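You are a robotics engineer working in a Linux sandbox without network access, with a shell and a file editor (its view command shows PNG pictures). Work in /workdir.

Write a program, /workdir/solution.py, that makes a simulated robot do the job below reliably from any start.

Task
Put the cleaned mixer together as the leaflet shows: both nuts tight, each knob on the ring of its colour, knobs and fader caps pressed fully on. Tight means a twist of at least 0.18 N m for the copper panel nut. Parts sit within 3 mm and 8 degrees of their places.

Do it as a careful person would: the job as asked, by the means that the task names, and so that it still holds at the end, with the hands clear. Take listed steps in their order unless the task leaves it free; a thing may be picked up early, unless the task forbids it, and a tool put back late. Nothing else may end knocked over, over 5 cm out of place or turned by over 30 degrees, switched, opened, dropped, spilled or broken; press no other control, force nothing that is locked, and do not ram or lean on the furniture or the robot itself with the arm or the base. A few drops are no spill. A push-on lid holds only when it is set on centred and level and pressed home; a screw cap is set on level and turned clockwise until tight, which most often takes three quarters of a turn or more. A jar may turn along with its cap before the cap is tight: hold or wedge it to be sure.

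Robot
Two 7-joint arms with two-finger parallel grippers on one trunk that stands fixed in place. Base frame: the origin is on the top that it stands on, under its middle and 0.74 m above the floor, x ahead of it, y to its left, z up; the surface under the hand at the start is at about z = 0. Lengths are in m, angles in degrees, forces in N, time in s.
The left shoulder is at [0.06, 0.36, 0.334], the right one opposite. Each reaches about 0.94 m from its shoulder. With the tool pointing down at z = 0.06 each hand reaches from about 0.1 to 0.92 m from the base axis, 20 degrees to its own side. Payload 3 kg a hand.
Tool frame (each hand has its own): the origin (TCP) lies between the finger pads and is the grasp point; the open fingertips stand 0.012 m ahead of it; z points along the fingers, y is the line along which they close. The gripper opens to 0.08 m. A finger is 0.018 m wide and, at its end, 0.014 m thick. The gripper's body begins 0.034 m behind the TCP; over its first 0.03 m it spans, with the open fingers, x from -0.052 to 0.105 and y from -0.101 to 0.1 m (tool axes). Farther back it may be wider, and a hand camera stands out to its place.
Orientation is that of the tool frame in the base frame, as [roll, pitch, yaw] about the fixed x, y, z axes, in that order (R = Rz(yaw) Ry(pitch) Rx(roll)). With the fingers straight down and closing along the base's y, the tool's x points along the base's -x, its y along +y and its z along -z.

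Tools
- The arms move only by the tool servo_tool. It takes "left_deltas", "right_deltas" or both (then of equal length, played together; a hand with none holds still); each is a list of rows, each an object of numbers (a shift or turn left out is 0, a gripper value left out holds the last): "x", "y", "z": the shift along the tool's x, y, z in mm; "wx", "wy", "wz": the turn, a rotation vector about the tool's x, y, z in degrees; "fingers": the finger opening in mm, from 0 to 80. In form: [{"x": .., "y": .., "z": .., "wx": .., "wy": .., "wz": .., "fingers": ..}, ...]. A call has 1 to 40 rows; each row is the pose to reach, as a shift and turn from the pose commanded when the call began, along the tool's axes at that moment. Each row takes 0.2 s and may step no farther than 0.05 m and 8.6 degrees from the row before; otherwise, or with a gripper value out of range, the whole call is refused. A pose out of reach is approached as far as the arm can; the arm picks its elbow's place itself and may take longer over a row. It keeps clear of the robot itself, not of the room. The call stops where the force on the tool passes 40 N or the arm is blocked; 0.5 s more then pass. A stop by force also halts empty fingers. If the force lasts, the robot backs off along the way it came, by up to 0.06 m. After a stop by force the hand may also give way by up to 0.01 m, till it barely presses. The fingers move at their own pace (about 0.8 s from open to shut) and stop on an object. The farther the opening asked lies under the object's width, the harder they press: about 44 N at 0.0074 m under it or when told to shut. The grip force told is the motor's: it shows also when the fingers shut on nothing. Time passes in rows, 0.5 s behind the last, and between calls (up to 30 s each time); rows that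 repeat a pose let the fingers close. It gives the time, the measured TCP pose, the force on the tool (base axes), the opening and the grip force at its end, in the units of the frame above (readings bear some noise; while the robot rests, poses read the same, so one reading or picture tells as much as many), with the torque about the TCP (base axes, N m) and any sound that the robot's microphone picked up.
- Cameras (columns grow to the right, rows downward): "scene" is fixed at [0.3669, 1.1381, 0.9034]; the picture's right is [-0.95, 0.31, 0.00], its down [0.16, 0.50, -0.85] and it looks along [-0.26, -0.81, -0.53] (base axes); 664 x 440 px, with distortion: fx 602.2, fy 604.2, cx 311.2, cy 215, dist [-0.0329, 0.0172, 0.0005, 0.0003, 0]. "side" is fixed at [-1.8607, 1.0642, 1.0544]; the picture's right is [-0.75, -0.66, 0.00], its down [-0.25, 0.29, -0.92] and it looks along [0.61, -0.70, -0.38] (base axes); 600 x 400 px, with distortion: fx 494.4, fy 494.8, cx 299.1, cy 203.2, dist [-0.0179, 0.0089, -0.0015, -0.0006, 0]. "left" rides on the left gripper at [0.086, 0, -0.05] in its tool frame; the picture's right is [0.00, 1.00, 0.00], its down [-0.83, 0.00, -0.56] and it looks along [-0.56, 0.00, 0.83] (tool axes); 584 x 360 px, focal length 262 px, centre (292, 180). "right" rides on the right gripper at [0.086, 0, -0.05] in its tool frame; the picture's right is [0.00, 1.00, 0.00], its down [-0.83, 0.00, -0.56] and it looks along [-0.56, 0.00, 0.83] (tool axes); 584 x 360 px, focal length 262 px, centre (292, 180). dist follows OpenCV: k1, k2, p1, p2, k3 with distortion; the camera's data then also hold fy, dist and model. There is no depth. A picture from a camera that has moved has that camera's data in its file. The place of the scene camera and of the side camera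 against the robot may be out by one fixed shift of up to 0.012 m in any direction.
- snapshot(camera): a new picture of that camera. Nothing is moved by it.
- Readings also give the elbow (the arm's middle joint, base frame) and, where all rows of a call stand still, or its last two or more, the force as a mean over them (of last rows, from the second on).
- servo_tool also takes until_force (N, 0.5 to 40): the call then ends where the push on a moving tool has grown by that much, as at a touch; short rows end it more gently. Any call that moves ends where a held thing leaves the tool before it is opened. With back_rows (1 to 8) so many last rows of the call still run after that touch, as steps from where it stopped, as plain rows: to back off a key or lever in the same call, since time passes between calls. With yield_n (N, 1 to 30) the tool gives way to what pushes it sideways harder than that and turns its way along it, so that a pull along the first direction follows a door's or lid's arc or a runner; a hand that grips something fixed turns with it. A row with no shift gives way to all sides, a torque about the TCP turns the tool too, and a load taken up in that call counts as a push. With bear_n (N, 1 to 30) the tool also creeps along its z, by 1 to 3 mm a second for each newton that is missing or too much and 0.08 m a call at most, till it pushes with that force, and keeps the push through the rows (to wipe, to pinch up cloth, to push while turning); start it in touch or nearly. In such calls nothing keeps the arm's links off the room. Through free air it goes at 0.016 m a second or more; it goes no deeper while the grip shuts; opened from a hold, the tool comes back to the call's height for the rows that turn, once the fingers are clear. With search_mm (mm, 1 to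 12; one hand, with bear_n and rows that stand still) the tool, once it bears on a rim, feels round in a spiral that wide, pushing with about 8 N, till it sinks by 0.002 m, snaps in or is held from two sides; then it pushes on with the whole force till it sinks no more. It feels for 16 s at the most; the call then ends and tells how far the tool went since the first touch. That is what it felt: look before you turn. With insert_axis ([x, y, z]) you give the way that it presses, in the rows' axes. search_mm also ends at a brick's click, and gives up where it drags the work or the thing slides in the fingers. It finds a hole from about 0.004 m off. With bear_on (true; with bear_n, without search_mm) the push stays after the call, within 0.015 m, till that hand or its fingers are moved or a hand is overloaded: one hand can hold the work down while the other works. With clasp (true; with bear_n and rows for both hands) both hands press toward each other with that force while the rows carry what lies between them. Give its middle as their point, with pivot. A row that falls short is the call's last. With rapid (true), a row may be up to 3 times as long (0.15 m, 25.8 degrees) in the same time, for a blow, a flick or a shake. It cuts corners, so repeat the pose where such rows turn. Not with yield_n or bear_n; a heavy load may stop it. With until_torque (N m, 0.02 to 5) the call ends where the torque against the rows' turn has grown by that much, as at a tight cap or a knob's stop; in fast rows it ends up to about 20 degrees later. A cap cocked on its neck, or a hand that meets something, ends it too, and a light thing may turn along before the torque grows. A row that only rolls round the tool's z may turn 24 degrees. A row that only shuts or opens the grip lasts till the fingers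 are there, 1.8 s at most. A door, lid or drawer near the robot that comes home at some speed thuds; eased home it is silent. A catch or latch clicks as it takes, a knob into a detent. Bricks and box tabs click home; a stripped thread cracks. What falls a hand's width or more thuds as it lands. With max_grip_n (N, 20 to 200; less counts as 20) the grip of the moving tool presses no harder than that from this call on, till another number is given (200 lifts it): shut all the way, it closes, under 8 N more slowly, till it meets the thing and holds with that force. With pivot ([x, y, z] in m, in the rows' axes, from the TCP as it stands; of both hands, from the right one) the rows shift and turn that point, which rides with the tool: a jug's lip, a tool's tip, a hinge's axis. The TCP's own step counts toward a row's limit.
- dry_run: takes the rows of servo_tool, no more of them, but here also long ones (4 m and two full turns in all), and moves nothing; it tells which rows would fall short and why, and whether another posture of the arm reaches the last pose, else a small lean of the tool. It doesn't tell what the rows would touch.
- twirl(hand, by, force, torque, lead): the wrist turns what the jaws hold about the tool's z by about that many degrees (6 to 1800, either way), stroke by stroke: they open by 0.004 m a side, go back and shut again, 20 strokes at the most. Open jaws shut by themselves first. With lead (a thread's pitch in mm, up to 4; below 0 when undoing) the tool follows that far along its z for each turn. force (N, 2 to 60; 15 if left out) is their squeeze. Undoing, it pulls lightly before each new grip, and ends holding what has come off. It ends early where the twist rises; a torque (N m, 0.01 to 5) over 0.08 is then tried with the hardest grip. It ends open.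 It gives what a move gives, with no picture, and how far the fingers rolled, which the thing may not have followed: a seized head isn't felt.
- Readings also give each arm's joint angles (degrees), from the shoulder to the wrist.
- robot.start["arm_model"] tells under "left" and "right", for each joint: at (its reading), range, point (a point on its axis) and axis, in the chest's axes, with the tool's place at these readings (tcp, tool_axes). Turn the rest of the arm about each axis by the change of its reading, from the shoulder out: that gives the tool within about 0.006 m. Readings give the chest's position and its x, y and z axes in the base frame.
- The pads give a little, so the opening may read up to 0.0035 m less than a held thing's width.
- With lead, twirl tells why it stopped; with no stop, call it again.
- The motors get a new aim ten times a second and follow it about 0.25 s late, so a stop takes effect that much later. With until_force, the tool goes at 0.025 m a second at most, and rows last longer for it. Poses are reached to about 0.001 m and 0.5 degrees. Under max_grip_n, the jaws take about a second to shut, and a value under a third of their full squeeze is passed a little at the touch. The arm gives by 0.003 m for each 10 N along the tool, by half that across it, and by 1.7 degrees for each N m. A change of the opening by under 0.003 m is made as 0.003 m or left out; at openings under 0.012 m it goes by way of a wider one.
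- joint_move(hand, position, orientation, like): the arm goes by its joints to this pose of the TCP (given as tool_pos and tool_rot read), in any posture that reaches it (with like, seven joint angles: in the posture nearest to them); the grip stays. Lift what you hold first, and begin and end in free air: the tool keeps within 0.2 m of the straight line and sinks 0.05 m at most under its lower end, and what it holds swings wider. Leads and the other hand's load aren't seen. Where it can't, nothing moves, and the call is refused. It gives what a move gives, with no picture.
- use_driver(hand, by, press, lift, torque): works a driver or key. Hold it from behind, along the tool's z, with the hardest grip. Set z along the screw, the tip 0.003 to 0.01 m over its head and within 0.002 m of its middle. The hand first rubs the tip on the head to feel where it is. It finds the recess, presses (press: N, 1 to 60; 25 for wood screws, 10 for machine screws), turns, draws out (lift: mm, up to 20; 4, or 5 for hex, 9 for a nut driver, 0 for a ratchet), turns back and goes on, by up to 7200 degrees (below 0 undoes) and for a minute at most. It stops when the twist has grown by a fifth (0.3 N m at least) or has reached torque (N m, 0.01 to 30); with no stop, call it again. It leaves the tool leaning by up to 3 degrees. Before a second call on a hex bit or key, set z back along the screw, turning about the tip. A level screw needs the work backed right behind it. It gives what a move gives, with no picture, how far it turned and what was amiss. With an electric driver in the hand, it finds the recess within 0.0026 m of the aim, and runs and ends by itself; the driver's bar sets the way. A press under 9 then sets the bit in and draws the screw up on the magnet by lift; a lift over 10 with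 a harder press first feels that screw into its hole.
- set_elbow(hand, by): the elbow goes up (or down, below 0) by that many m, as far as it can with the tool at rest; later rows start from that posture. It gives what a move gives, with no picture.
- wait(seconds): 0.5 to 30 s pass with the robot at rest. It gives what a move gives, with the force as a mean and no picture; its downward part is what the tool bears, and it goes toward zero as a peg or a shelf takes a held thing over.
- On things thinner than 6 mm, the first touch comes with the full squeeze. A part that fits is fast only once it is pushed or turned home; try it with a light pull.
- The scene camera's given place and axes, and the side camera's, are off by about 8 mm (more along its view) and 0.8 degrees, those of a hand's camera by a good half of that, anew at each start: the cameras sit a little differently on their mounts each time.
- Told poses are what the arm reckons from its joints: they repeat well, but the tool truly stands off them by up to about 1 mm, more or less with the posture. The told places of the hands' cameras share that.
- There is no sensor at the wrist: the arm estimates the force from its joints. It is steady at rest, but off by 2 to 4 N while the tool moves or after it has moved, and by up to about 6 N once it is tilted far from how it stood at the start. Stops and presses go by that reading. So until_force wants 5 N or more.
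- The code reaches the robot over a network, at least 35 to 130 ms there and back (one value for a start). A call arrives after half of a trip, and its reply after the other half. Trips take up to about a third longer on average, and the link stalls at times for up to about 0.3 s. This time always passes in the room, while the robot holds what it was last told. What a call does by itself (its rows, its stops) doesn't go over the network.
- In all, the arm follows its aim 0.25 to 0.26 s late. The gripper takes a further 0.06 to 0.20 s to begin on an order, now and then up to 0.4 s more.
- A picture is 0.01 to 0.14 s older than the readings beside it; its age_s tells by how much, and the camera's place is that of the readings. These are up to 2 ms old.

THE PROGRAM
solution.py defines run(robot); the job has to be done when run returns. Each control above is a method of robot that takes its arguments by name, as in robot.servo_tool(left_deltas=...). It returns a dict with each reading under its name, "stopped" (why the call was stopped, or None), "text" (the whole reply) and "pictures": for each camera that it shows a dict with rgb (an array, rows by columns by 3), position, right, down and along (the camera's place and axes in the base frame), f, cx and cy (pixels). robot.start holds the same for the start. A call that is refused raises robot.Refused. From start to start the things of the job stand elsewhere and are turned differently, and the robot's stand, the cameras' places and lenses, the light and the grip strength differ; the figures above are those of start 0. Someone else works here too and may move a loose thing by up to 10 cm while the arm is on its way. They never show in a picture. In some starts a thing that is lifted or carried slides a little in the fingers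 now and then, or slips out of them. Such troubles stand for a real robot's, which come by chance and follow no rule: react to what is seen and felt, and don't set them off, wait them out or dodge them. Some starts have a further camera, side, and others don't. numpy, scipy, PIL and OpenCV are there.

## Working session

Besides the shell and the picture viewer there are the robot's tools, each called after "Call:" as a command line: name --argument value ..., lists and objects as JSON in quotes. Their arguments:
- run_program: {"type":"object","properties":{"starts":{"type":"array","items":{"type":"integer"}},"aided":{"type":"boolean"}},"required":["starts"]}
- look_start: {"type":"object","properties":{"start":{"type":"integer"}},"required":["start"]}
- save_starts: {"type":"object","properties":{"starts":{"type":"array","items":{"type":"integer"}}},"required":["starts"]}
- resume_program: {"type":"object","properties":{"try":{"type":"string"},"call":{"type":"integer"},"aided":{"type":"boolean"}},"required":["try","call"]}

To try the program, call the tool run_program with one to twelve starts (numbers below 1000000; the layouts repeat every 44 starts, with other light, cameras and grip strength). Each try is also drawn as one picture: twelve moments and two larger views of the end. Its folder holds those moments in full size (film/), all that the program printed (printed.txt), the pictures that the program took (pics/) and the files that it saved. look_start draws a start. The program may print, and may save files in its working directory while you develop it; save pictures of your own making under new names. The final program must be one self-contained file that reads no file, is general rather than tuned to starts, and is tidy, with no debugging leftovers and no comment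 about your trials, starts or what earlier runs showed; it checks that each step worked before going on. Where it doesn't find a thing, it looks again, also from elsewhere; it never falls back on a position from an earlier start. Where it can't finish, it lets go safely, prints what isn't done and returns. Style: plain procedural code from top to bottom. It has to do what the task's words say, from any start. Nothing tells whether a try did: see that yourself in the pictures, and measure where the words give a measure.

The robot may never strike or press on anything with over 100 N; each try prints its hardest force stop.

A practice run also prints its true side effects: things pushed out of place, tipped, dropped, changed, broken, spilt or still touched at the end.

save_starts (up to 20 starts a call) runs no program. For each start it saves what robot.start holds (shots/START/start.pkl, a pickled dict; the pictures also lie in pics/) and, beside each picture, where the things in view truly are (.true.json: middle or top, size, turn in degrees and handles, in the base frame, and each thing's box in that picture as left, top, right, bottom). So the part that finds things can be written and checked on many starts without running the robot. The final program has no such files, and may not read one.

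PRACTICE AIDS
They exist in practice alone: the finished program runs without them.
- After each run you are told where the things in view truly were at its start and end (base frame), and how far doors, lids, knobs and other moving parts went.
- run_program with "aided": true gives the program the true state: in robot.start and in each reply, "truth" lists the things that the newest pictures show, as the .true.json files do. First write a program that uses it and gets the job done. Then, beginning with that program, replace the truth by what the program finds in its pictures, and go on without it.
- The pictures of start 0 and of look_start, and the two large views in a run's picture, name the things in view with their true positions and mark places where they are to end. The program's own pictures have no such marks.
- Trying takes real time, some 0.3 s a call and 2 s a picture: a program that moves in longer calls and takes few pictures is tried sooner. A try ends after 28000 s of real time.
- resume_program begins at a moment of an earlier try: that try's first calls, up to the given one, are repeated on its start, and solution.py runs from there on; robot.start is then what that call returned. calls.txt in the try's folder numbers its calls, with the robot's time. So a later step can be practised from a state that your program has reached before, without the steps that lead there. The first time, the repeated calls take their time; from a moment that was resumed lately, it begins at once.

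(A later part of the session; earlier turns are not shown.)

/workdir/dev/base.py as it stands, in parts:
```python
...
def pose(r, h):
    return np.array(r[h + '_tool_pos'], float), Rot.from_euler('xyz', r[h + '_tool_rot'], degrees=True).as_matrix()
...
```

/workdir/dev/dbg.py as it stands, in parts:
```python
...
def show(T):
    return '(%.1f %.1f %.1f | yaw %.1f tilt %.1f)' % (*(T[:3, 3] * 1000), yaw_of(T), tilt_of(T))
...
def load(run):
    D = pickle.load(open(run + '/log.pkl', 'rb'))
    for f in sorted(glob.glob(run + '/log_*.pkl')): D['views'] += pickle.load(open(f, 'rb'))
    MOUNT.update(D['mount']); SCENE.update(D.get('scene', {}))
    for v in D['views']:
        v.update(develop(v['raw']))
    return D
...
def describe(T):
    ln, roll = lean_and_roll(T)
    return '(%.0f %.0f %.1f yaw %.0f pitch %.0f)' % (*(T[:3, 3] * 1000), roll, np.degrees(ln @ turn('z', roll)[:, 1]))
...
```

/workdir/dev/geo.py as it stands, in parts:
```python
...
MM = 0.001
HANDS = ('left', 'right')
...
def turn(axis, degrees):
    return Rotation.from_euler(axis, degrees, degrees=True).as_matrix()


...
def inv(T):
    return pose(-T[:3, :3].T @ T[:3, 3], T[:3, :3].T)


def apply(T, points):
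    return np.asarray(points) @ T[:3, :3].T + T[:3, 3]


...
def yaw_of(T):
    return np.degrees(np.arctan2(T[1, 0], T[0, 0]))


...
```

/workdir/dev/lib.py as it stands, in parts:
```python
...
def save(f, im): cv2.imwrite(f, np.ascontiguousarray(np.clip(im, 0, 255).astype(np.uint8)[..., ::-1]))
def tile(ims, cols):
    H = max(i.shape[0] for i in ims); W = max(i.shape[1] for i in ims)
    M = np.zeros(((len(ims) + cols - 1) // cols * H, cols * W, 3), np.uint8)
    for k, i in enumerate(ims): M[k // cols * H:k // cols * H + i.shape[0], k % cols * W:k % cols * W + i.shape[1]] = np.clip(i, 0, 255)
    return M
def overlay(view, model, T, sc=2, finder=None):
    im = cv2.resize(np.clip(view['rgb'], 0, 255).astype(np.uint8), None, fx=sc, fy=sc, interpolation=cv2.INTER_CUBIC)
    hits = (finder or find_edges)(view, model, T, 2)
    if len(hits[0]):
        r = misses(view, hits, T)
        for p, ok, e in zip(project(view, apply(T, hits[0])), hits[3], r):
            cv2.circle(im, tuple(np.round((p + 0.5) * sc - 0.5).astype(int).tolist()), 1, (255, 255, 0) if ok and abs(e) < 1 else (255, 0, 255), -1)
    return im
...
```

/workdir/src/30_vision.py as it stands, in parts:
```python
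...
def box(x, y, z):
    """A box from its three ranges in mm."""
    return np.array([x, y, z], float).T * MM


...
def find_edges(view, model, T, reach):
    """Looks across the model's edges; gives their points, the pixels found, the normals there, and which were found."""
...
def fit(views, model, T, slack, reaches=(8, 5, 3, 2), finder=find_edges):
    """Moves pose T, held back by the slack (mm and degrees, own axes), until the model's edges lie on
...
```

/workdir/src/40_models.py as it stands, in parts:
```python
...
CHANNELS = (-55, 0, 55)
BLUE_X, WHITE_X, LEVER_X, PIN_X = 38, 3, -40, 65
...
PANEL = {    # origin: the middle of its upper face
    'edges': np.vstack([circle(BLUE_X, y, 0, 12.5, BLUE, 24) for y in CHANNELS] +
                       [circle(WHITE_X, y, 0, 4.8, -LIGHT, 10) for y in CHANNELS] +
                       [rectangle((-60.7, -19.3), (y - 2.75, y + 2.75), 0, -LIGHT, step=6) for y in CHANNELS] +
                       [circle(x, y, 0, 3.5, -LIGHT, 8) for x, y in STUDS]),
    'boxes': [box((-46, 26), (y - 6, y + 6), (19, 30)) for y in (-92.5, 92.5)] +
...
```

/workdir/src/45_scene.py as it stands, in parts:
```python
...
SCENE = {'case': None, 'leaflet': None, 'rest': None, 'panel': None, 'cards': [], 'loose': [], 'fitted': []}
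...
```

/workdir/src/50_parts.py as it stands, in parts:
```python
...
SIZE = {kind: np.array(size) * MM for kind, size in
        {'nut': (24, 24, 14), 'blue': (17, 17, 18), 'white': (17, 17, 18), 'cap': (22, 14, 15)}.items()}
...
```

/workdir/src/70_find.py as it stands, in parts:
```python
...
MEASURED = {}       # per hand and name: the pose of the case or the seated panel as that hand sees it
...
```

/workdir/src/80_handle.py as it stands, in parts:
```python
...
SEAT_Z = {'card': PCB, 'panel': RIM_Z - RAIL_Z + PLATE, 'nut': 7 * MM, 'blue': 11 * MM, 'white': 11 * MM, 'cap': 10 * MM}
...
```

View /workdir/pics/a.png

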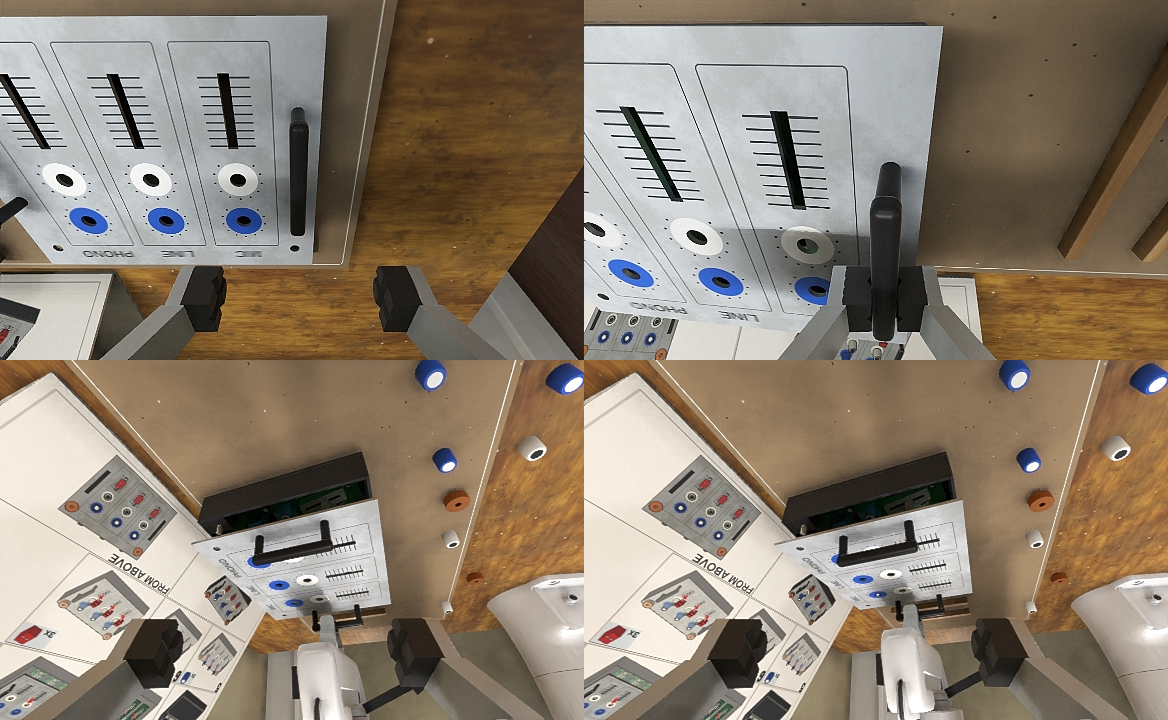

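```bash
cd /workdir && cat > dev/a30.py <<'EOF'
exec(open('dev/lib.py').read())
D=load('runs/015_start9'); MEASURED.update(D['measured'])
fitted=[p for p in SCENE['fitted'] if p['kind']!='card']
V=[v for v in D['views'] if 'held' in v]; ims=[]
for h in HANDS: print(h, show(MEASURED[h,'panel']))
for k,v in enumerate(V):
    base=MEASURED[v['hand'],'panel']
    boxes=PANEL['boxes']+[box((x-3,x+3),(y-3,y+3),(0,14)) for x in (BLUE_X,WHITE_X) for y in CHANNELS]+[box((-45,-35),(y-1.5,y+1.5),(0,14)) for y in CHANNELS]
    for p in fitted[:k]:
        c=np.r_[p['place'],SEAT_Z[p['kind']]/MM]; s=SIZE[p['kind']]/MM/2
        boxes.append(box(*zip(c-s,c+s)))
    c=apply(inv(base),(v['tool']@v['held'])[:3,3])/MM; boxes.append(box(*zip(c-11,c+11)))
    M=dict(PANEL,boxes=boxes)
    out=[]
    for off in ((0,0,0),(4,-3,1.5)):
        T,share=fit([v],M,base@pose((off[0]*MM,off[1]*MM,0),turn('z',off[2])),(8,8,0.5,0.15,0.15,3),(12,8,5,3,2))
        seat=fitted[k]['place']+(0,)
        out.append('%s %.2f yaw %.2f'%((apply(T,np.array(seat)*MM)-apply(base,np.array(seat)*MM))/MM,share,yaw_of(T)))
    tr=[t for t in v['truth'] if t['name']=='mixer panel']
    print(k,v['kind'],v['hand'],describe(v['tool']),len(find_edges(v,M,T,2)[0]),out,tr and tr[0]['centre'])
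    if k in (0,2,6,8,9,10): ims.append(overlay(v,M,T,1))
save('pics/a.png',tile(ims,2))
EOF
python3 dev/a30.py
```

```text
left (414.7 -0.0 53.3 | yaw -0.3 tilt 0.1)
right (415.5 -0.0 54.4 | yaw 0.2 tilt 0.2)
0 nut right (482 -90 111.3 yaw 44 pitch -0) 123 ['[-0.26 -0.1  -0.29] 0.94 yaw 0.10', '[-0.25 -0.1  -0.29] 0.94 yaw 0.10'] [0.415, 0.0, 0.068]
1 nut left (482 90 108.5 yaw 43 pitch 0) 58 ['[ 1.41 -0.28 -0.39] 0.86 yaw -1.07', '[ 1.4  -0.28 -0.39] 0.86 yaw -1.07'] [0.416, 0.0, 0.068]
2 blue left (453 -56 109.3 yaw 1 pitch 0) 110 ['[ 0.03  0.62 -0.31] 0.98 yaw -0.77', '[ 0.03  0.63 -0.31] 0.98 yaw -0.76'] [0.415, 0.001, 0.068]
3 blue right (454 -0 101.4 yaw -1 pitch 0) 105 ['[ 0.01  0.21 -0.19] 0.96 yaw -0.26', '[ 0.01  0.22 -0.19] 0.97 yaw -0.26'] [0.415, 0.001, 0.068]
4 blue left (453 54 109.3 yaw -2 pitch 0) 97 ['[ 0.64  1.01 -0.27] 0.97 yaw -0.72', '[ 0.64  1.01 -0.26] 0.97 yaw -0.72'] [0.416, 0.001, 0.068]
5 white right (419 -55 110.0 yaw -0 pitch -1) 102 ['[-0.56  0.46 -0.26] 0.98 yaw -0.34', '[-0.56  0.46 -0.26] 0.98 yaw -0.35'] [0.416, 0.001, 0.068]
6 white right (420 1 103.7 yaw -1 pitch -0) 90 ['[-0.04  0.31 -0.08] 0.99 yaw -0.26', '[-0.04  0.31 -0.08] 0.99 yaw -0.25'] [0.416, 0.001, 0.068]
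7 white right (418 54 109.8 yaw -0 pitch -0) 83 ['[ 0.66  0.64 -0.22] 0.98 yaw -0.19', '[ 0.67  0.63 -0.23] 0.98 yaw -0.19'] [0.416, 0.001, 0.068]
8 cap right (376 -55 110.1 yaw 0 pitch -0) 59 ['[-0.58  1.1   0.38] 0.98 yaw -0.42', '[-0.59  1.1   0.38] 0.98 yaw -0.42'] [0.416, 0.001, 0.068]
9 cap left (374 -0 100.1 yaw -0 pitch -0) 42 ['[ 0.92  1.14 -0.1 ] 0.98 yaw -0.92', '[ 0.94  1.13 -0.11] 0.98 yaw -0.91'] [0.416, 0.001, 0.068]
10 cap left (375 56 100.7 yaw -91 pitch -0) 40 ['[ 0.96  0.89 -0.12] 1.00 yaw -0.58', '[ 0.98  0.89 -0.13] 1.00 yaw -0.60'] [0.416, 0.001, 0.068]
```

View /workdir/pics/a.png

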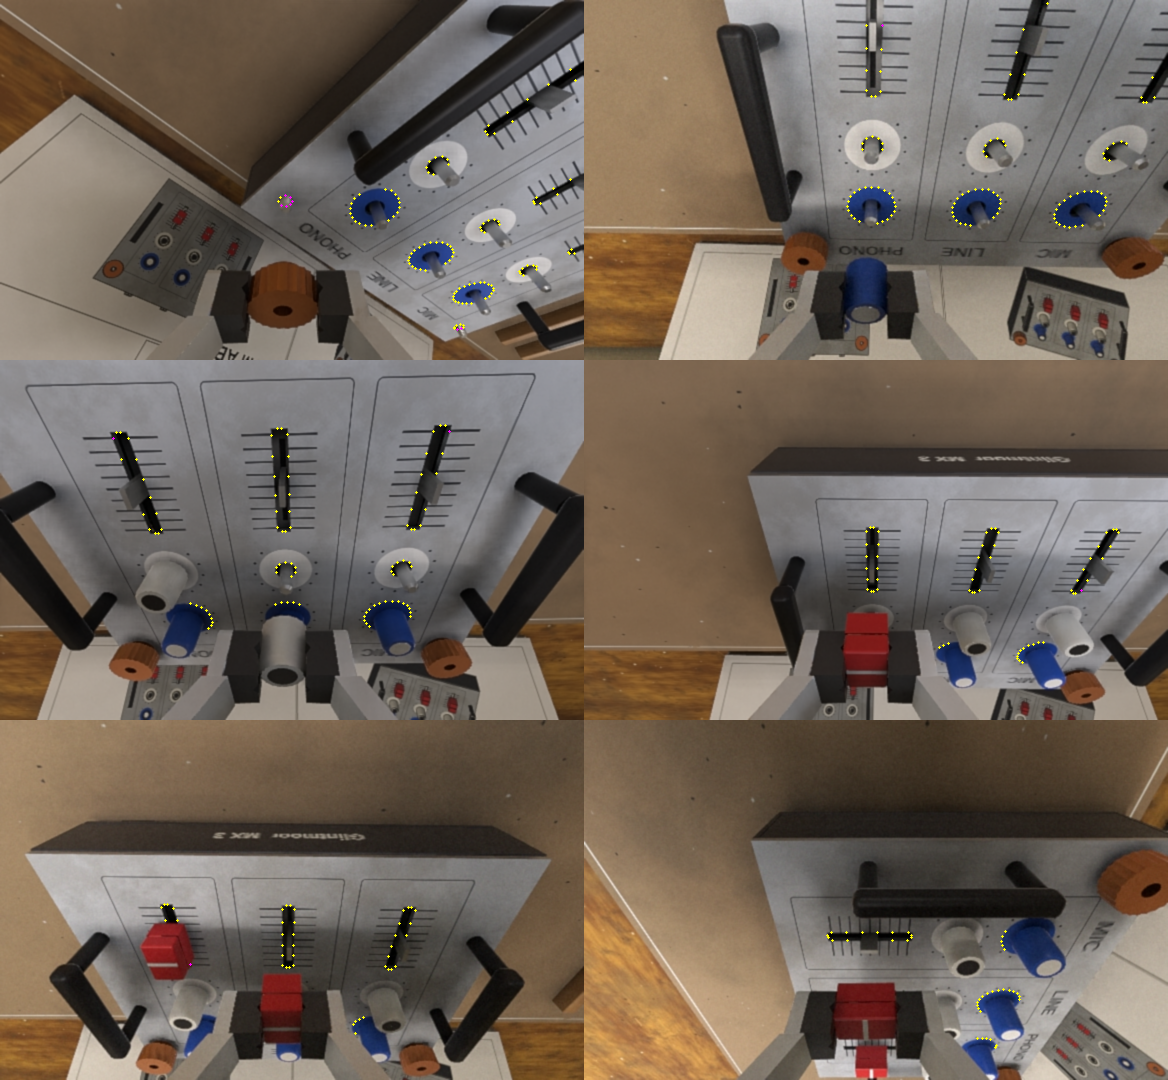

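```bash
cd /workdir && wc -l src/*.py dev/*.py dev/*.sh && cat src/10_geo.py src/20_motion.py
```

```text
    82 src/10_geo.py
   127 src/20_motion.py
   187 src/30_vision.py
   146 src/40_models.py
    47 src/45_scene.py
   205 src/50_parts.py
   112 src/60_travel.py
   187 src/70_find.py
   194 src/80_handle.py
   112 src/85_large.py
   168 src/90_small.py
    73 src/99_run.py
    16 dev/a1.py
     9 dev/a10.py
    14 dev/a11.py
    18 dev/a12.py
    14 dev/a13.py
    26 dev/a14.py
    32 dev/a15.py
    18 dev/a16.py
    18 dev/a17.py
     8 dev/a18.py
    26 dev/a19.py
    38 dev/a2.py
    18 dev/a20.py
    19 dev/a21.py
    16 dev/a3.py
    22 dev/a30.py
    40 dev/a4.py
    20 dev/a5.py
    21 dev/a6.py
    12 dev/a7.py
    13 dev/a8.py
    20 dev/a9.py
    44 dev/base.py
    93 dev/dbg.py
     1 dev/empty.py
    70 dev/fake.py
    56 dev/geo.py
    36 dev/kin.py
    25 dev/lib.py
   173 dev/m1.py
   109 dev/m2.py
    22 dev/m3.py
    18 dev/mont.py
    26 dev/p1.py
    28 dev/p2.py
    52 dev/p3.py
    18 dev/p4.py
    19 dev/t1.py
    23 dev/t2.py
    28 dev/tools.py
     7 dev/build.sh
    18 dev/notes.sh
  2944 total
import cv2
import numpy as np
from scipy.optimize import least_squares
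from scipy.spatial.transform import Rotation

MM = 0.001
HANDS = ('left', 'right')
OTHER = {'left': 'right', 'right': 'left'}
SIDE = {'left': 1, 'right': -1}
UP = np.array([0.0, 0.0, 1.0])


# ------------------------------------------------------------------ poses

def pose(xyz=(0, 0, 0), rot=None):
    T = np.eye(4)
    T[:3, 3] = xyz
    if rot is not None:
        T[:3, :3] = rot
    return T


def turn(axes, degrees):
    return Rotation.from_euler(axes, degrees, degrees=True).as_matrix()


def spin(vector):
    return Rotation.from_rotvec(vector).as_matrix()


def nudge(six):
    return pose(six[:3], spin(six[3:6]))


def six_of(T):
    return np.r_[T[:3, 3], Rotation.from_matrix(T[:3, :3]).as_rotvec()]


def inv(T):
    return pose(-T[:3, :3].T @ T[:3, 3], T[:3, :3].T)


def apply(T, points):
    return np.asarray(points) @ T[:3, :3].T + T[:3, 3]


def raised(T, height):
    return pose((0, 0, height)) @ T


def norm(v):
    return np.linalg.norm(v, axis=-1)


def unit(v):
    return np.asarray(v) / np.maximum(norm(v), 1e-12)[..., None]


def wrap(degrees, period=360):
    return (degrees + period / 2) % period - period / 2


def yaw_of(T):
    return np.degrees(np.arctan2(T[1, 0], T[0, 0]))


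def tilt_of(T):
    return np.degrees(np.arccos(np.clip(T[2, 2], -1, 1)))


def gap(A, B):
    """Distance and angle (degrees) between two poses."""
    d = six_of(inv(A) @ B)
    return norm(d[:3]), np.degrees(norm(d[3:]))


def swing(a, b):
    """Rotation vector of the shortest turn from direction a to direction b."""
    axis = np.cross(a, b)
    return unit(axis) * np.arctan2(norm(axis), np.dot(a, b))


# ------------------------------------------------------------------ arms

DOWN = np.diag([-1.0, 1.0, -1.0])
NOW = {}        # newest readings
HEARD = []      # sounds so far


def tool(hand):
    return pose(NOW[hand + '_tool_pos'], turn('xyz', NOW[hand + '_tool_rot']))


def opening(hand):
    return NOW[hand + '_gripper_width']


def downward(xyz, yaw, pitch=0):
    """Tool pose with the fingers down; a positive pitch raises the camera's side."""
    return pose(xyz, turn('z', yaw) @ turn('y', pitch) @ DOWN)


def from_shoulder(hand, xyz):
    return np.array([xyz[0] - 0.06, xyz[1] - 0.36 * SIDE[hand]])


def bearing(hand, xyz):
    x, y = from_shoulder(hand, xyz)
    return np.degrees(np.arctan2(y, x))


def lean_and_roll(T):
    lean = swing(-UP, T[:3, 2])
    return lean, yaw_of(spin(-lean) @ T[:3, :3] @ DOWN)


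def wrist_at(hand, T):
    """About where the last joint stands with the tool at T."""
    return wrap(SIDE[hand] * (lean_and_roll(T)[1] - bearing(hand, T[:3, 3])) + 45) - 45


def path(hand, start, goals, step):
    """Poses from the start through the goals, rolling the way that the wrist's range allows."""
    poses = []
    for goal in goals:
        (lean0, roll0), (lean1, _) = lean_and_roll(start), lean_and_roll(goal)
        roll = SIDE[hand] * (wrist_at(hand, goal) - wrist_at(hand, start))
        roll += bearing(hand, goal[:3, 3]) - bearing(hand, start[:3, 3])
        shift = goal[:3, 3] - start[:3, 3]
        angle = np.hypot(roll, np.degrees(norm(lean1 - lean0)))
        count = int(np.ceil(max(norm(shift) / step, angle / min(7.5, 400 * step), 1) - 0.02))
        for s in np.arange(1, count + 1) / count:
            rot = spin(lean0 + s * (lean1 - lean0)) @ turn('z', roll0 + s * roll) @ DOWN
            poses.append(pose(start[:3, 3] + s * shift, rot))
        start = goal
    return poses


def rows_for(hand, poses, **extra):
    rows, vector = [], np.zeros(3)
    for T in poses:
        d = six_of(inv(tool(hand)) @ T)
        vector = min((d[3:], d[3:] - 2 * np.pi * unit(d[3:])), key=lambda v: norm(v - vector))
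        rows.append(dict(zip(('x', 'y', 'z', 'wx', 'wy', 'wz'), np.r_[d[:3] / MM, np.degrees(vector)].tolist()), **extra))
    return rows


def servo(robot, rows, **options):
    reply = robot.servo_tool(**{hand + '_deltas': r for hand, r in rows.items()}, **options)
    NOW.update(reply)
    HEARD.extend(line for line in reply['text'].splitlines() if line.startswith('heard'))
    trace(rows, options, reply)
    return reply


def move(robot, goals, step=0.04, fingers=None, **options):
    """Takes each hand through its goals; returns why it stopped short, or None."""
    paths = {hand: path(hand, tool(hand), g if isinstance(g, list) else [g], step) for hand, g in goals.items()}
    length = max(len(p) for p in paths.values()) + 1
    paths = {hand: p + p[-1:] * (length - len(p)) for hand, p in paths.items()}
    extra = {} if fingers is None else {'fingers': float(fingers / MM)}
    chunk = int(np.ceil(length / np.ceil(length / (22 if step > 0.01 else 40))))
    for first in range(0, length, chunk):
        parts = {hand: p[first:first + chunk] for hand, p in paths.items()}
        reply = servo(robot, {hand: rows_for(hand, p, **extra) for hand, p in parts.items()}, **options)
        if reply['stopped']:
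            return reply['stopped']
        if 'out of reach' in reply['text'] and any(np.greater(gap(tool(hand), p[-1]), (2 * MM, 1.5)).any()
                                                   for hand, p in parts.items()):
            return 'out of reach'
    return None


def settle(robot, hand, T):
    """Moves to T, and makes up for what is left over."""
    stop = move(robot, {hand: T}, 0.02)
    if not stop and np.greater(gap(tool(hand), T), (0.35 * MM, 0.25)).any():
        stop = move(robot, {hand: T})
    return stop


def grip(robot, hand, width, **options):
    servo(robot, {hand: [{'fingers': float(width / MM)}] * 2}, **options)


def rise(robot, hand, height):
    return move(robot, {hand: raised(tool(hand), height)}, 0.02)


def lower(robot, hand, T, step, beyond=0.0):
    """Lowers the tool to T, and beyond, till it touches something; gives how high above T it ended."""
    for _ in range(3):
        before = tool(hand)[2, 3]
        stop = move(robot, {hand: raised(T, -beyond)}, step, until_force=7)
        height = tool(hand)[2, 3] - T[2, 3]
        if not stop or height < 2.5 * MM or before - tool(hand)[2, 3] < 1.5 * MM:
            break
    return height


def feel_for_hole(robot, hand, force):
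    """Presses down and feels round; tells whether the held thing sank in or is held from the sides."""
    down = tool(hand)[:3, :3].T @ -UP
    reply = servo(robot, {hand: [{}] * 3}, bear_n=force, search_mm=4, insert_axis=down.tolist())
    return 'sank' in (reply['stopped'] or '')


def holding(hand):
    return opening(hand) > 4 * MM
```

```bash
cd /workdir && cat src/30_vision.py src/40_models.py src/45_scene.py
```

```text
# ------------------------------------------------------------------ cameras

CAMERA = pose((0.086, 0, -0.05), np.array([[0, 1, 0], [-0.8264, 0, -0.5631], [-0.5631, 0, 0.8264]]).T)
MOUNT = {}      # per hand: where its camera really sits against its told pose
LIGHT = np.array([1, 1, 1]) / 3
GREEN = np.array([-1.0, 1, 0])
BLUE = np.array([-1.0, 0, 1])


def viewpoint(target, distance, yaw, pitch):
    """Tool pose from which the hand's camera looks at the target."""
    T = downward((0, 0, 0), yaw, pitch)
    return pose(np.asarray(target) - apply(T @ CAMERA, (0, 0, distance))) @ T


def develop(raw):
    """The picture smoothed, and once more on a scale of light on which blur shifts no edge."""
    raw = np.asarray(raw, np.float32)
    return {'rgb': cv2.GaussianBlur(raw, (0, 0), 0.6), 'light': cv2.GaussianBlur((raw / 140) ** 1.5 * 140, (0, 0), 0.6)}


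def look(robot, hand):
    pic = robot.snapshot(camera=hand)['pictures'][hand]
    axes = Rotation.from_matrix(np.array([pic['right'], pic['down'], pic['along']]).T).as_matrix()
    view = {'hand': hand, 'told': pose(pic['position'], axes), 'f': pic['f'], 'tool': tool(hand),
            'centre': np.array([pic['cx'], pic['cy']]) - 0.5, 'opening': opening(hand), **develop(pic['rgb'])}
    record(view, pic)
    return view


def eye(view):
    return view['told'] @ MOUNT[view['hand']]


def project(view, points, camera=None):
    q = apply(inv(eye(view) if camera is None else camera), points)
    return q[..., :2] / np.maximum(q[..., 2:], 1e-3) * view['f'] + view['centre']


def on_level(view, pixels, z):
    """Where the rays through the pixels meet the level z."""
    E, uv = eye(view), (np.asarray(pixels) - view['centre']) / view['f']
    rays = np.concatenate([uv, np.ones(uv.shape[:-1] + (1,))], -1) @ E[:3, :3].T
    return E[:3, 3] + rays * (z - E[2, 3]) / np.minimum(rays[..., 2:], -0.05)


def sample(image, pixels):
    uv = np.asarray(pixels, np.float32)
    grid = uv if uv.ndim == 3 else uv.reshape(1, -1, 2)
    out = cv2.remap(image, grid[..., 0], grid[..., 1], cv2.INTER_LINEAR, borderMode=cv2.BORDER_REPLICATE)
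    return out.reshape(uv.shape[:-1] + image.shape[2:])


def in_frame(view, pixels, margin=3):
    return ((pixels > margin) & (pixels < np.array(view['rgb'].shape[1::-1]) - 1 - margin)).all(-1)


def box(x, y, z):
    """A box from its three ranges in mm."""
    return np.array([x, y, z], float).T * MM


def screened(origin, points, boxes):
    """Which of the points cannot be seen from the origin for the boxes."""
    hidden = np.zeros(len(points), bool)
    rays = points - origin
    rays = np.where(np.abs(rays) < 1e-9, 1e-9, rays)
    for low, high in boxes:
        a, b = (low - origin) / rays, (high - origin) / rays
        enter, leave = np.minimum(a, b).max(1), np.maximum(a, b).min(1)
        hidden |= (enter < leave) & (leave > 0) & (enter < 1 - 0.5 * MM / norm(rays))
    return hidden


def finger_boxes(width, margin=0.0):
    w = width / MM / 2
    return [box((-x - margin, x + margin), sorted((s * (w + y0 - margin), s * (w + y1 + margin))), (z0, z1 + margin))
            for s in (-1, 1) for x, y0, y1, z0, z1 in ((9, 0, 14, -10, 12), (10.5, 3, 21, -22, -10), (11, 3, 27, -40, -22))]


def visible(view, points):
    T = inv(view['tool'])
    behind = screened(apply(T, eye(view)[:3, 3]), apply(T, points), finger_boxes(view['opening'], 1.5))
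    return in_frame(view, project(view, points)) & ~behind


# ------------------------------------------------------------------ fitting outlines to pictures
# An outline has one row per edge point: place (3), outward normal (3), the colour weights that are
# higher inside than outside (3), and how far a wall hangs below it (negative: skip it if the wall shows).

def rectangle(x, y, z, colour, wall=0.0, step=5):
    rows = []
    for k, normal in enumerate((-1, 1)):
        for t in np.linspace(y[0] + 2, y[1] - 2, max(2, int((y[1] - y[0]) / step))):
            rows.append([x[k], t, z, normal, 0, 0])
        for t in np.linspace(x[0] + 2, x[1] - 2, max(2, int((x[1] - x[0]) / step))):
            rows.append([t, y[k], z, 0, normal, 0])
    return np.array([np.r_[np.multiply(r[:3], MM), r[3:], colour, wall * MM] for r in rows])


def circle(x, y, z, radius, colour, count):
    angles = np.arange(count) * 2 * np.pi / count
    return np.array([np.r_[np.array([x + radius * c, y + radius * s, z]) * MM, c, s, 0, colour, 0]
                     for c, s in zip(np.cos(angles), np.sin(angles))])


def strongest_edge(profiles, offsets, reach):
    """Per profile, the offset (pixels) and height of its steepest fall."""
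    fall = profiles[:, :-4] - profiles[:, 4:]
    offsets = offsets[2:-2]
    k = np.argmax((fall * (1 - 0.4 * (offsets / reach) ** 2))[:, 1:-1], 1) + 1
    a, b, c = (fall[np.arange(len(k)), k + i] for i in (-1, 0, 1))
    return offsets[k] + 0.5 * np.clip(0.5 * (a - c) / np.minimum(a - 2 * b + c, -1e-6), -1, 1), b


def find_edges(view, model, T, reach):
    """Looks across the model's edges; gives their points, the pixels found, the normals there, and which were found."""
    edges, origin = model['edges'], apply(inv(T), eye(view)[:3, 3])
    points, normals = edges[:, :3].copy(), edges[:, 3:6]
    wall = np.where(((origin - points) * normals).sum(1) > 0, edges[:, 9], 0)
    points[:, 2] -= wall
    keep = (wall >= 0) & ~screened(origin, points + normals * 0.6 * MM, model['boxes']) & visible(view, apply(T, points))
    points, normals, colours = points[keep], normals[keep], edges[keep, 6:9]
    if not keep.any():
        return points, np.zeros((0, 2)), np.zeros((0, 2)), np.zeros(0, bool)
    at = project(view, apply(T, points))
    along = unit(project(view, apply(T, points + np.cross(normals, UP) * 0.1 * MM)) - at)
    across = along[:, ::-1] * (1, -1)
    across *= np.sign(((project(view, apply(T, points + normals * 0.1 * MM)) - at) * across).sum(1))[:, None]
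    offsets = np.arange(-reach - 1.5, reach + 1.6, 0.5)
    profiles = (sample(view['light'], at[:, None] + across[:, None] * offsets[:, None]) * colours[:, None]).sum(2)
    offset, height = strongest_edge(profiles, offsets, reach)
    return points, at + across * offset[:, None], across, height > 5


def misses(view, hits, T, camera=None):
    points, pixels, across, _ = hits
    return ((project(view, apply(T, points), camera) - pixels) * across).sum(1)


def fit(views, model, T, slack, reaches=(8, 5, 3, 2), finder=find_edges):
    """Moves pose T, held back by the slack (mm and degrees, own axes), until the model's edges lie on
    those in the views. Gives the pose and the share of the visible edge points that agree."""
    prior, stiffness = inv(T), 0.5 / np.r_[np.multiply(slack[:3], MM), np.radians(slack[3:])]
    for reach in reaches:
        hits = [finder(view, model, T, reach) for view in views]
        found = np.concatenate([h[3] for h in hits])
        if found.sum() < 8:
            return T, 0.0
        for _ in range(3):
            r, *moved = [np.concatenate([misses(view, h, T @ nudge(d)) for view, h in zip(views, hits)])
                         for d in np.vstack([np.zeros(6), np.eye(6) * 1e-6])]
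            J = (np.array(moved) - r).T / 1e-6
            weight = found / (1 + (r / max(0.4, reach / 3 - 0.3)) ** 2)
            H = J.T @ (J * weight[:, None]) + np.diag(stiffness ** 2)
            T = T @ nudge(-np.linalg.solve(H, J.T @ (weight * r) + stiffness ** 2 * six_of(prior @ T)))
    return T, np.mean(found & (np.abs(r) < 1.0))


def match(view, model, z, count=1):
    """Rough poses, with their scores, where the model's picture from above fits the level z."""
    cell = 2.5 * MM
    middle = on_level(view, view['centre'], z)
    xs, ys = (middle[i] + np.arange(-150, 151) * cell for i in (0, 1))
    ground = np.stack(np.broadcast_arrays(xs[None], ys[:, None], z), -1)
    pixels = project(view, ground)
    image = model['channels'](sample(cv2.GaussianBlur(view['rgb'], (0, 0), 1), pixels)).astype(np.float32)
    image[~in_frame(view, pixels)] = 0
    half = int(model['radius'] / cell)
    grid = np.stack(np.meshgrid(*[np.arange(-half, half + 1) * cell / MM] * 2), -1)
    best, best_yaw = np.full((301 - 2 * half,) * 2, -1.0), np.zeros((301 - 2 * half,) * 2)
    for yaw in range(-180, 180, 4):
        local = grid @ turn('z', yaw)[:2, :2]
        pattern = model['pattern'](local[..., 0], local[..., 1]).astype(np.float32)
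        score = cv2.matchTemplate(image, pattern, cv2.TM_CCORR) / np.maximum(pattern, 0).sum()
        best_yaw[score > best] = yaw
        best = np.maximum(best, score)
    results = []
    for _ in range(count):
        row, col = np.unravel_index(np.argmax(best), best.shape)
        T = pose((xs[col + half], ys[row + half], z), turn('z', best_yaw[row, col]))
        results.append((T, best[row, col]))
        local = apply(inv(T), ground[half:-half, half:-half])
        best[(np.abs(local[..., :2]) < model['size']).all(-1)] = -1
    return results


# ------------------------------------------------------------------ the large parts
# Their frames: x towards the mixer's rear, z up. Dimensions in mm.

CHANNELS = (-55, 0, 55)
BLUE_X, WHITE_X, LEVER_X, PIN_X = 38, 3, -40, 65
STUDS = ((66, -91), (66, 91))
BOARD_Z = 12 * MM
PANEL_Z = 26.5 * MM                         # its upper face where it lies at first
RAIL_Z, RIM_Z = 18 * MM, 40 * MM            # above the case's foot
PCB, PLATE = 1.6 * MM, 2 * MM               # thicknesses


def ramp(value, low, high):
    return np.clip((value - low) / (high - low), 0, 1)


def tint(rgb, weights):
    return rgb @ weights / (rgb.sum(-1) + 30)


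def panel_channels(rgb):
    grey = rgb.mean(-1).astype(np.float32)
    return np.dstack([ramp(tint(rgb, BLUE), 0.15, 0.3), ramp(grey / (cv2.blur(grey, (9, 9)) + 5), 0.85, 0.6)])


def panel_pattern(x, y):
    y = np.abs(np.abs(y) - np.where(np.abs(y) > 27, 55, 0))
    r = np.hypot(x - BLUE_X, y)
    return np.dstack([1.0 * ((r > 5) & (r < 12)) - 0.5 * ((r > 15) & (r < 20)),
                      1.0 * ((np.abs(x - LEVER_X) < 20) & (y < 2.5) | (np.hypot(x - WHITE_X, y) < 4))])


def case_channels(rgb):
    grey = rgb.mean(-1).astype(np.float32)
    return np.dstack([ramp(grey / (cv2.blur(grey, (21, 21)) + 5), 1.1, 1.6) * ramp(tint(rgb, BLUE), -0.1, -0.05),
                      ramp(tint(rgb, BLUE), -0.08, -0.03) * ramp(grey, 130, 90) * ramp(tint(rgb, BLUE), 0.25, 0.15)])


def case_pattern(x, y):
    x, y = np.abs(x), np.abs(y)
    return np.dstack([1.0 * ((np.abs(x - PIN_X) < 6) & (y < 78)) - 0.3 * ((x < 50) & (y < 90)),
                      0.1 * ((x < 50) & (y < 90))])


def card_channels(rgb):
    blue, green = tint(rgb, np.array([0, -1, 1])), tint(rgb, GREEN)
    return np.dstack([ramp(green, -0.025, 0.005) * ramp(blue, 0.09, 0.05) * ramp(np.maximum(green, -blue), 0, 0.02),
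                      ramp(blue, 0.0, 0.04) * ramp(green, 0.03, 0.08)])


def card_pattern(x, y):
    inside, near = (np.abs(x) < 71) & (np.abs(y) < 19), (np.abs(x) < 84) & (np.abs(y) < 31)
    fader = (np.abs(x + 37) < 26) & (np.abs(y) < 10)
    pots = (np.abs(np.abs(x - 20) - 17.5) < 10) & (np.abs(y) < 10)
    return np.dstack([1.0 * (inside & ~fader & ~pots) - 0.6 * (near & ~inside),
                      1.0 * pots - 0.5 * fader - 0.6 * (near & ~inside)])


PANEL = {    # origin: the middle of its upper face
    'edges': np.vstack([circle(BLUE_X, y, 0, 12.5, BLUE, 24) for y in CHANNELS] +
                       [circle(WHITE_X, y, 0, 4.8, -LIGHT, 10) for y in CHANNELS] +
                       [rectangle((-60.7, -19.3), (y - 2.75, y + 2.75), 0, -LIGHT, step=6) for y in CHANNELS] +
                       [circle(x, y, 0, 3.5, -LIGHT, 8) for x, y in STUDS]),
    'boxes': [box((-46, 26), (y - 6, y + 6), (19, 30)) for y in (-92.5, 92.5)] +
             [box((x - 5, x + 5), (y - 5, y + 5), (0, 20)) for x in (-40, 20) for y in (-92.5, 92.5)],
    'channels': panel_channels, 'pattern': panel_pattern, 'radius': 0.095, 'size': (0.085, 0.105)}

CASE = {     # origin: midway between the upper faces of its rails
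    'edges': np.vstack([rectangle((x - 7, x + 7), (-80, 80), 0, LIGHT, wall=-1) for x in (-PIN_X, PIN_X)]),
    'boxes': [box((-85, -82), (-105, 105), (-18, 22)), box((82, 85), (-105, 105), (-18, 22)),
              box((-85, 85), (-105, -102), (-18, 22)), box((-85, 85), (102, 105), (-18, 22)),
              box((56, 85), (-105, -83), (-18, 22)), box((56, 85), (83, 105), (-18, 22))] +
             [box((x - 4, x + 4), (y - 4, y + 4), (0, 9)) for x in (-PIN_X, PIN_X) for y in CHANNELS],
    'channels': case_channels, 'pattern': case_pattern, 'radius': 0.11, 'size': (0.085, 0.105)}

CARD = {     # origin: the middle of the circuit board's upper face
    'edges': np.vstack([rectangle((-72, 72), (-20, 20), 0, GREEN, wall=1.6, step=3)] +
                       [rectangle((x - 8, x + 8), (-7.5, 7.5), 12, np.array([0, -1.0, 1]), wall=-1) for x in (WHITE_X, BLUE_X)]),
    'boxes': [box((-60, -15), (-6, 6), (0, 12)), box((-45, -35), (-2, 2), (0, 37)),
              box((16, 23), (-17, -10), (0, 10)), box((48, 56), (10, 17), (0, 10))] +
             [box((x - 8, x + 8), (-7.5, 7.5), (0, 12)) for x in (WHITE_X, BLUE_X)] +
             [box((x - 4, x + 4), (-4, 4), (0, 37)) for x in (WHITE_X, BLUE_X)],
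    'channels': card_channels, 'pattern': card_pattern, 'radius': 0.085, 'size': (0.09, 0.025)}

LYING = (20, 20, 0.5, 0.1, 0.1, 10)         # slack of a thing that lies flat at a known height
FREE = (20, 20, 10, 5, 5, 10)


def panel_in(view, z):
    """The panel's pose, if the view shows it at about that level."""
    rough, score = match(view, PANEL, z)[0]
    T, share = max((fit([view], PANEL, rough @ pose((0, y * MM, 0)), FREE, (6, 4, 3, 2, 2)) for y in CHANNELS), key=lambda r: r[1])
    return T if score > 0.4 and share > 0.6 else None


def case_near(views, rough):
    """The case's pose from a rough one, with the share of its edges that agree."""
    if abs(yaw_of(rough)) > 90:
        rough = rough @ pose(rot=turn('z', 180))
    return max((fit(views, CASE, rough @ pose((0, y * MM, 0)), (20, 20, 1, 0.1, 0.1, 10)) for y in (0, -10, 10, -20, 20, -30, 30)),
               key=lambda r: r[1])


def card_near(view, rough):
    """A card's pose from a rough one, turned so that its pots are at +x; None if it isn't there."""
    tops = np.array([(x, y, 12) for x in (BLUE_X - 6, BLUE_X - 4, BLUE_X + 4, BLUE_X + 6) for y in (-6, -4, 4, 6)]) * MM
    T, share = fit([view], CARD, rough, FREE)
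    blue = [tint(sample(view['rgb'], project(view, apply(T, tops * (side, 1, 1)))), BLUE).mean() for side in (1, -1)]
    if blue[1] > blue[0]:
        T, share = fit([view], CARD, T @ pose(rot=turn('z', 180)), FREE)
    return T if share > 0.8 and visible(view, apply(T, CARD['edges'][:, :3])).mean() > 0.5 else None


def leaflet_in(views, case):
    """The middle of the leaflet's foot, from where its pale paper meets the table behind the case."""
    local = np.array([(x, y, 0) for x in (-9, -5, 5, 9) for y in range(-250, 251, 5)]) * MM
    inside = (local[:, 0] > 0) & (np.abs(local[:, 1]) < 0.21)
    options = [pose((*apply(case, (x, y, 0))[:2], 0), turn('z', yaw_of(case) + yaw))
               for x in np.arange(0.1, 0.16, 0.004) for y in np.arange(-0.16, 0.161, 0.008) for yaw in (-2, 0, 2)]
    points, paper = np.array([apply(T, local) for T in options]), 0
    for view in views:
        rgb = sample(view['rgb'], project(view, points))
        pale = ramp(tint(rgb, BLUE), -0.14, -0.08) * ramp(rgb.mean(-1), 50, 70)
        paper += (2 * pale - 1) * visible(view, points.reshape(-1, 3)).reshape(pale.shape)
    return options[np.argmax(paper @ np.where(inside, 1, -1))]


def mount_from(views, panel):
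    """How the camera sits on its hand, and the panel's pose, from several views of the panel; None if they disagree."""
    poses = [panel_in(view, panel[2, 3]) for view in views]
    if any(T is None for T in poses):
        return None
    seen = [(view, find_edges(view, PANEL, T, 2)) for view, T in zip(views, poses)]

    def errors(p):
        mount, T = nudge(p[:6]), panel @ nudge(p[6:])
        return [misses(view, hits, T, view['told'] @ mount)[hits[3]] for view, hits in seen] + \
               [p[:3] / 0.01, p[3:6] / 0.004, p[9:11] / 0.002]

    best = np.zeros(12)
    for loss in ('linear', 'soft_l1'):
        best = least_squares(lambda p: np.concatenate(errors(p)), best, loss=loss, f_scale=0.3, x_scale=0.01).x
    note('calibration', views[0]['hand'], best[:3] / MM, np.degrees(best[3:6]), [round(np.median(np.abs(e)), 2) for e in errors(best)[:len(seen)]])
    if max(np.median(np.abs(e)) for e in errors(best)[:len(seen)]) > 0.7:
        return None
    return nudge(best[:6]), panel @ nudge(best[6:])


# ------------------------------------------------------------------ what stands where

# Things are dicts with their 'kind' and 'pose'. 'rest' is where the panel lay at first, on its strips.
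SCENE = {'case': None, 'leaflet': None, 'rest': None, 'panel': None, 'cards': [], 'loose': [], 'fitted': []}
MAP_CORNER, MAP_SIZE = np.array([-0.2, -0.9]), (1000, 1800)      # a height map with 1 mm cells
BOARD = box((-205, 105), (-400, 400), (-30, -18))                # in the case's frame
CASE_BODY = [box((-85, 85), (-105, 105), (-18, -15))] + [box((x - 7, x + 7), (-80, 80), (-18, 0)) for x in (-PIN_X, PIN_X)] + \
            [box((x - 3, x + 3), (y - 3, y + 3), (22, 32)) for x, y in STUDS] + CASE['boxes']
CARD_BODY = [box((x, x + 24), (-20, 20), (-1.6, 0)) for x in range(-72, 72, 24)] + CARD['boxes']
PANEL_BODY = [box((-85, 85), (y, y + 30), (-2, 0)) for y in range(-105, 105, 30)] + PANEL['boxes']
FIXTURES = {'case': [BOARD] + CASE_BODY, 'rest': [box((-75, 75), (-90, 90), (-14, -2))],
            'leaflet': [box((x - 3, 190), (-220, 220), (0, min(2 * x + 8, 275))) for x in range(0, 136, 4)]}


def corners(low_high):
    return np.array([(x, y, z) for x in low_high[:, 0] for y in low_high[:, 1] for z in low_high[:, 2]])


def solids(without):
    """The corner points of everything that the hand has to keep clear of."""
    found = [apply(SCENE[name], corners(b)) for name, boxes in FIXTURES.items() if SCENE[name] is not None for b in boxes]
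    for thing in SCENE['cards'] + SCENE['loose'] + SCENE['fitted'] + [SCENE['panel']]:
        if thing is not None and not any(thing is other for other in without):
            found += [apply(thing['pose'], points) for points in BODY[thing['kind']]]
    return found


def relief(margin=0.0, without=()):
    """Height map of the scene, with everything grown sideways by the margin."""
    heights = np.zeros(MAP_SIZE, np.float32)
    for points in sorted(solids(without), key=lambda p: p[:, 2].max()):
        cells = np.round((points[:, :2] - MAP_CORNER)[:, ::-1] / MM).astype(np.int32)
        cv2.fillConvexPoly(heights, cv2.convexHull(cells), float(points[:, 2].max()))
    size = 2 * round(margin / MM) + 1
    return cv2.dilate(heights, cv2.getStructuringElement(cv2.MORPH_ELLIPSE, (size, size)))


def ground(heights, points):
    cells = np.clip(np.round((points[..., :2] - MAP_CORNER) / MM).astype(int), 0, np.array(MAP_SIZE) - 1)
    return heights[cells[..., 0], cells[..., 1]]


def headroom(heights, points):
    """How far the points are above the height map, at the least."""
    return (points[..., 2] - ground(heights, points)).min(-1)
```

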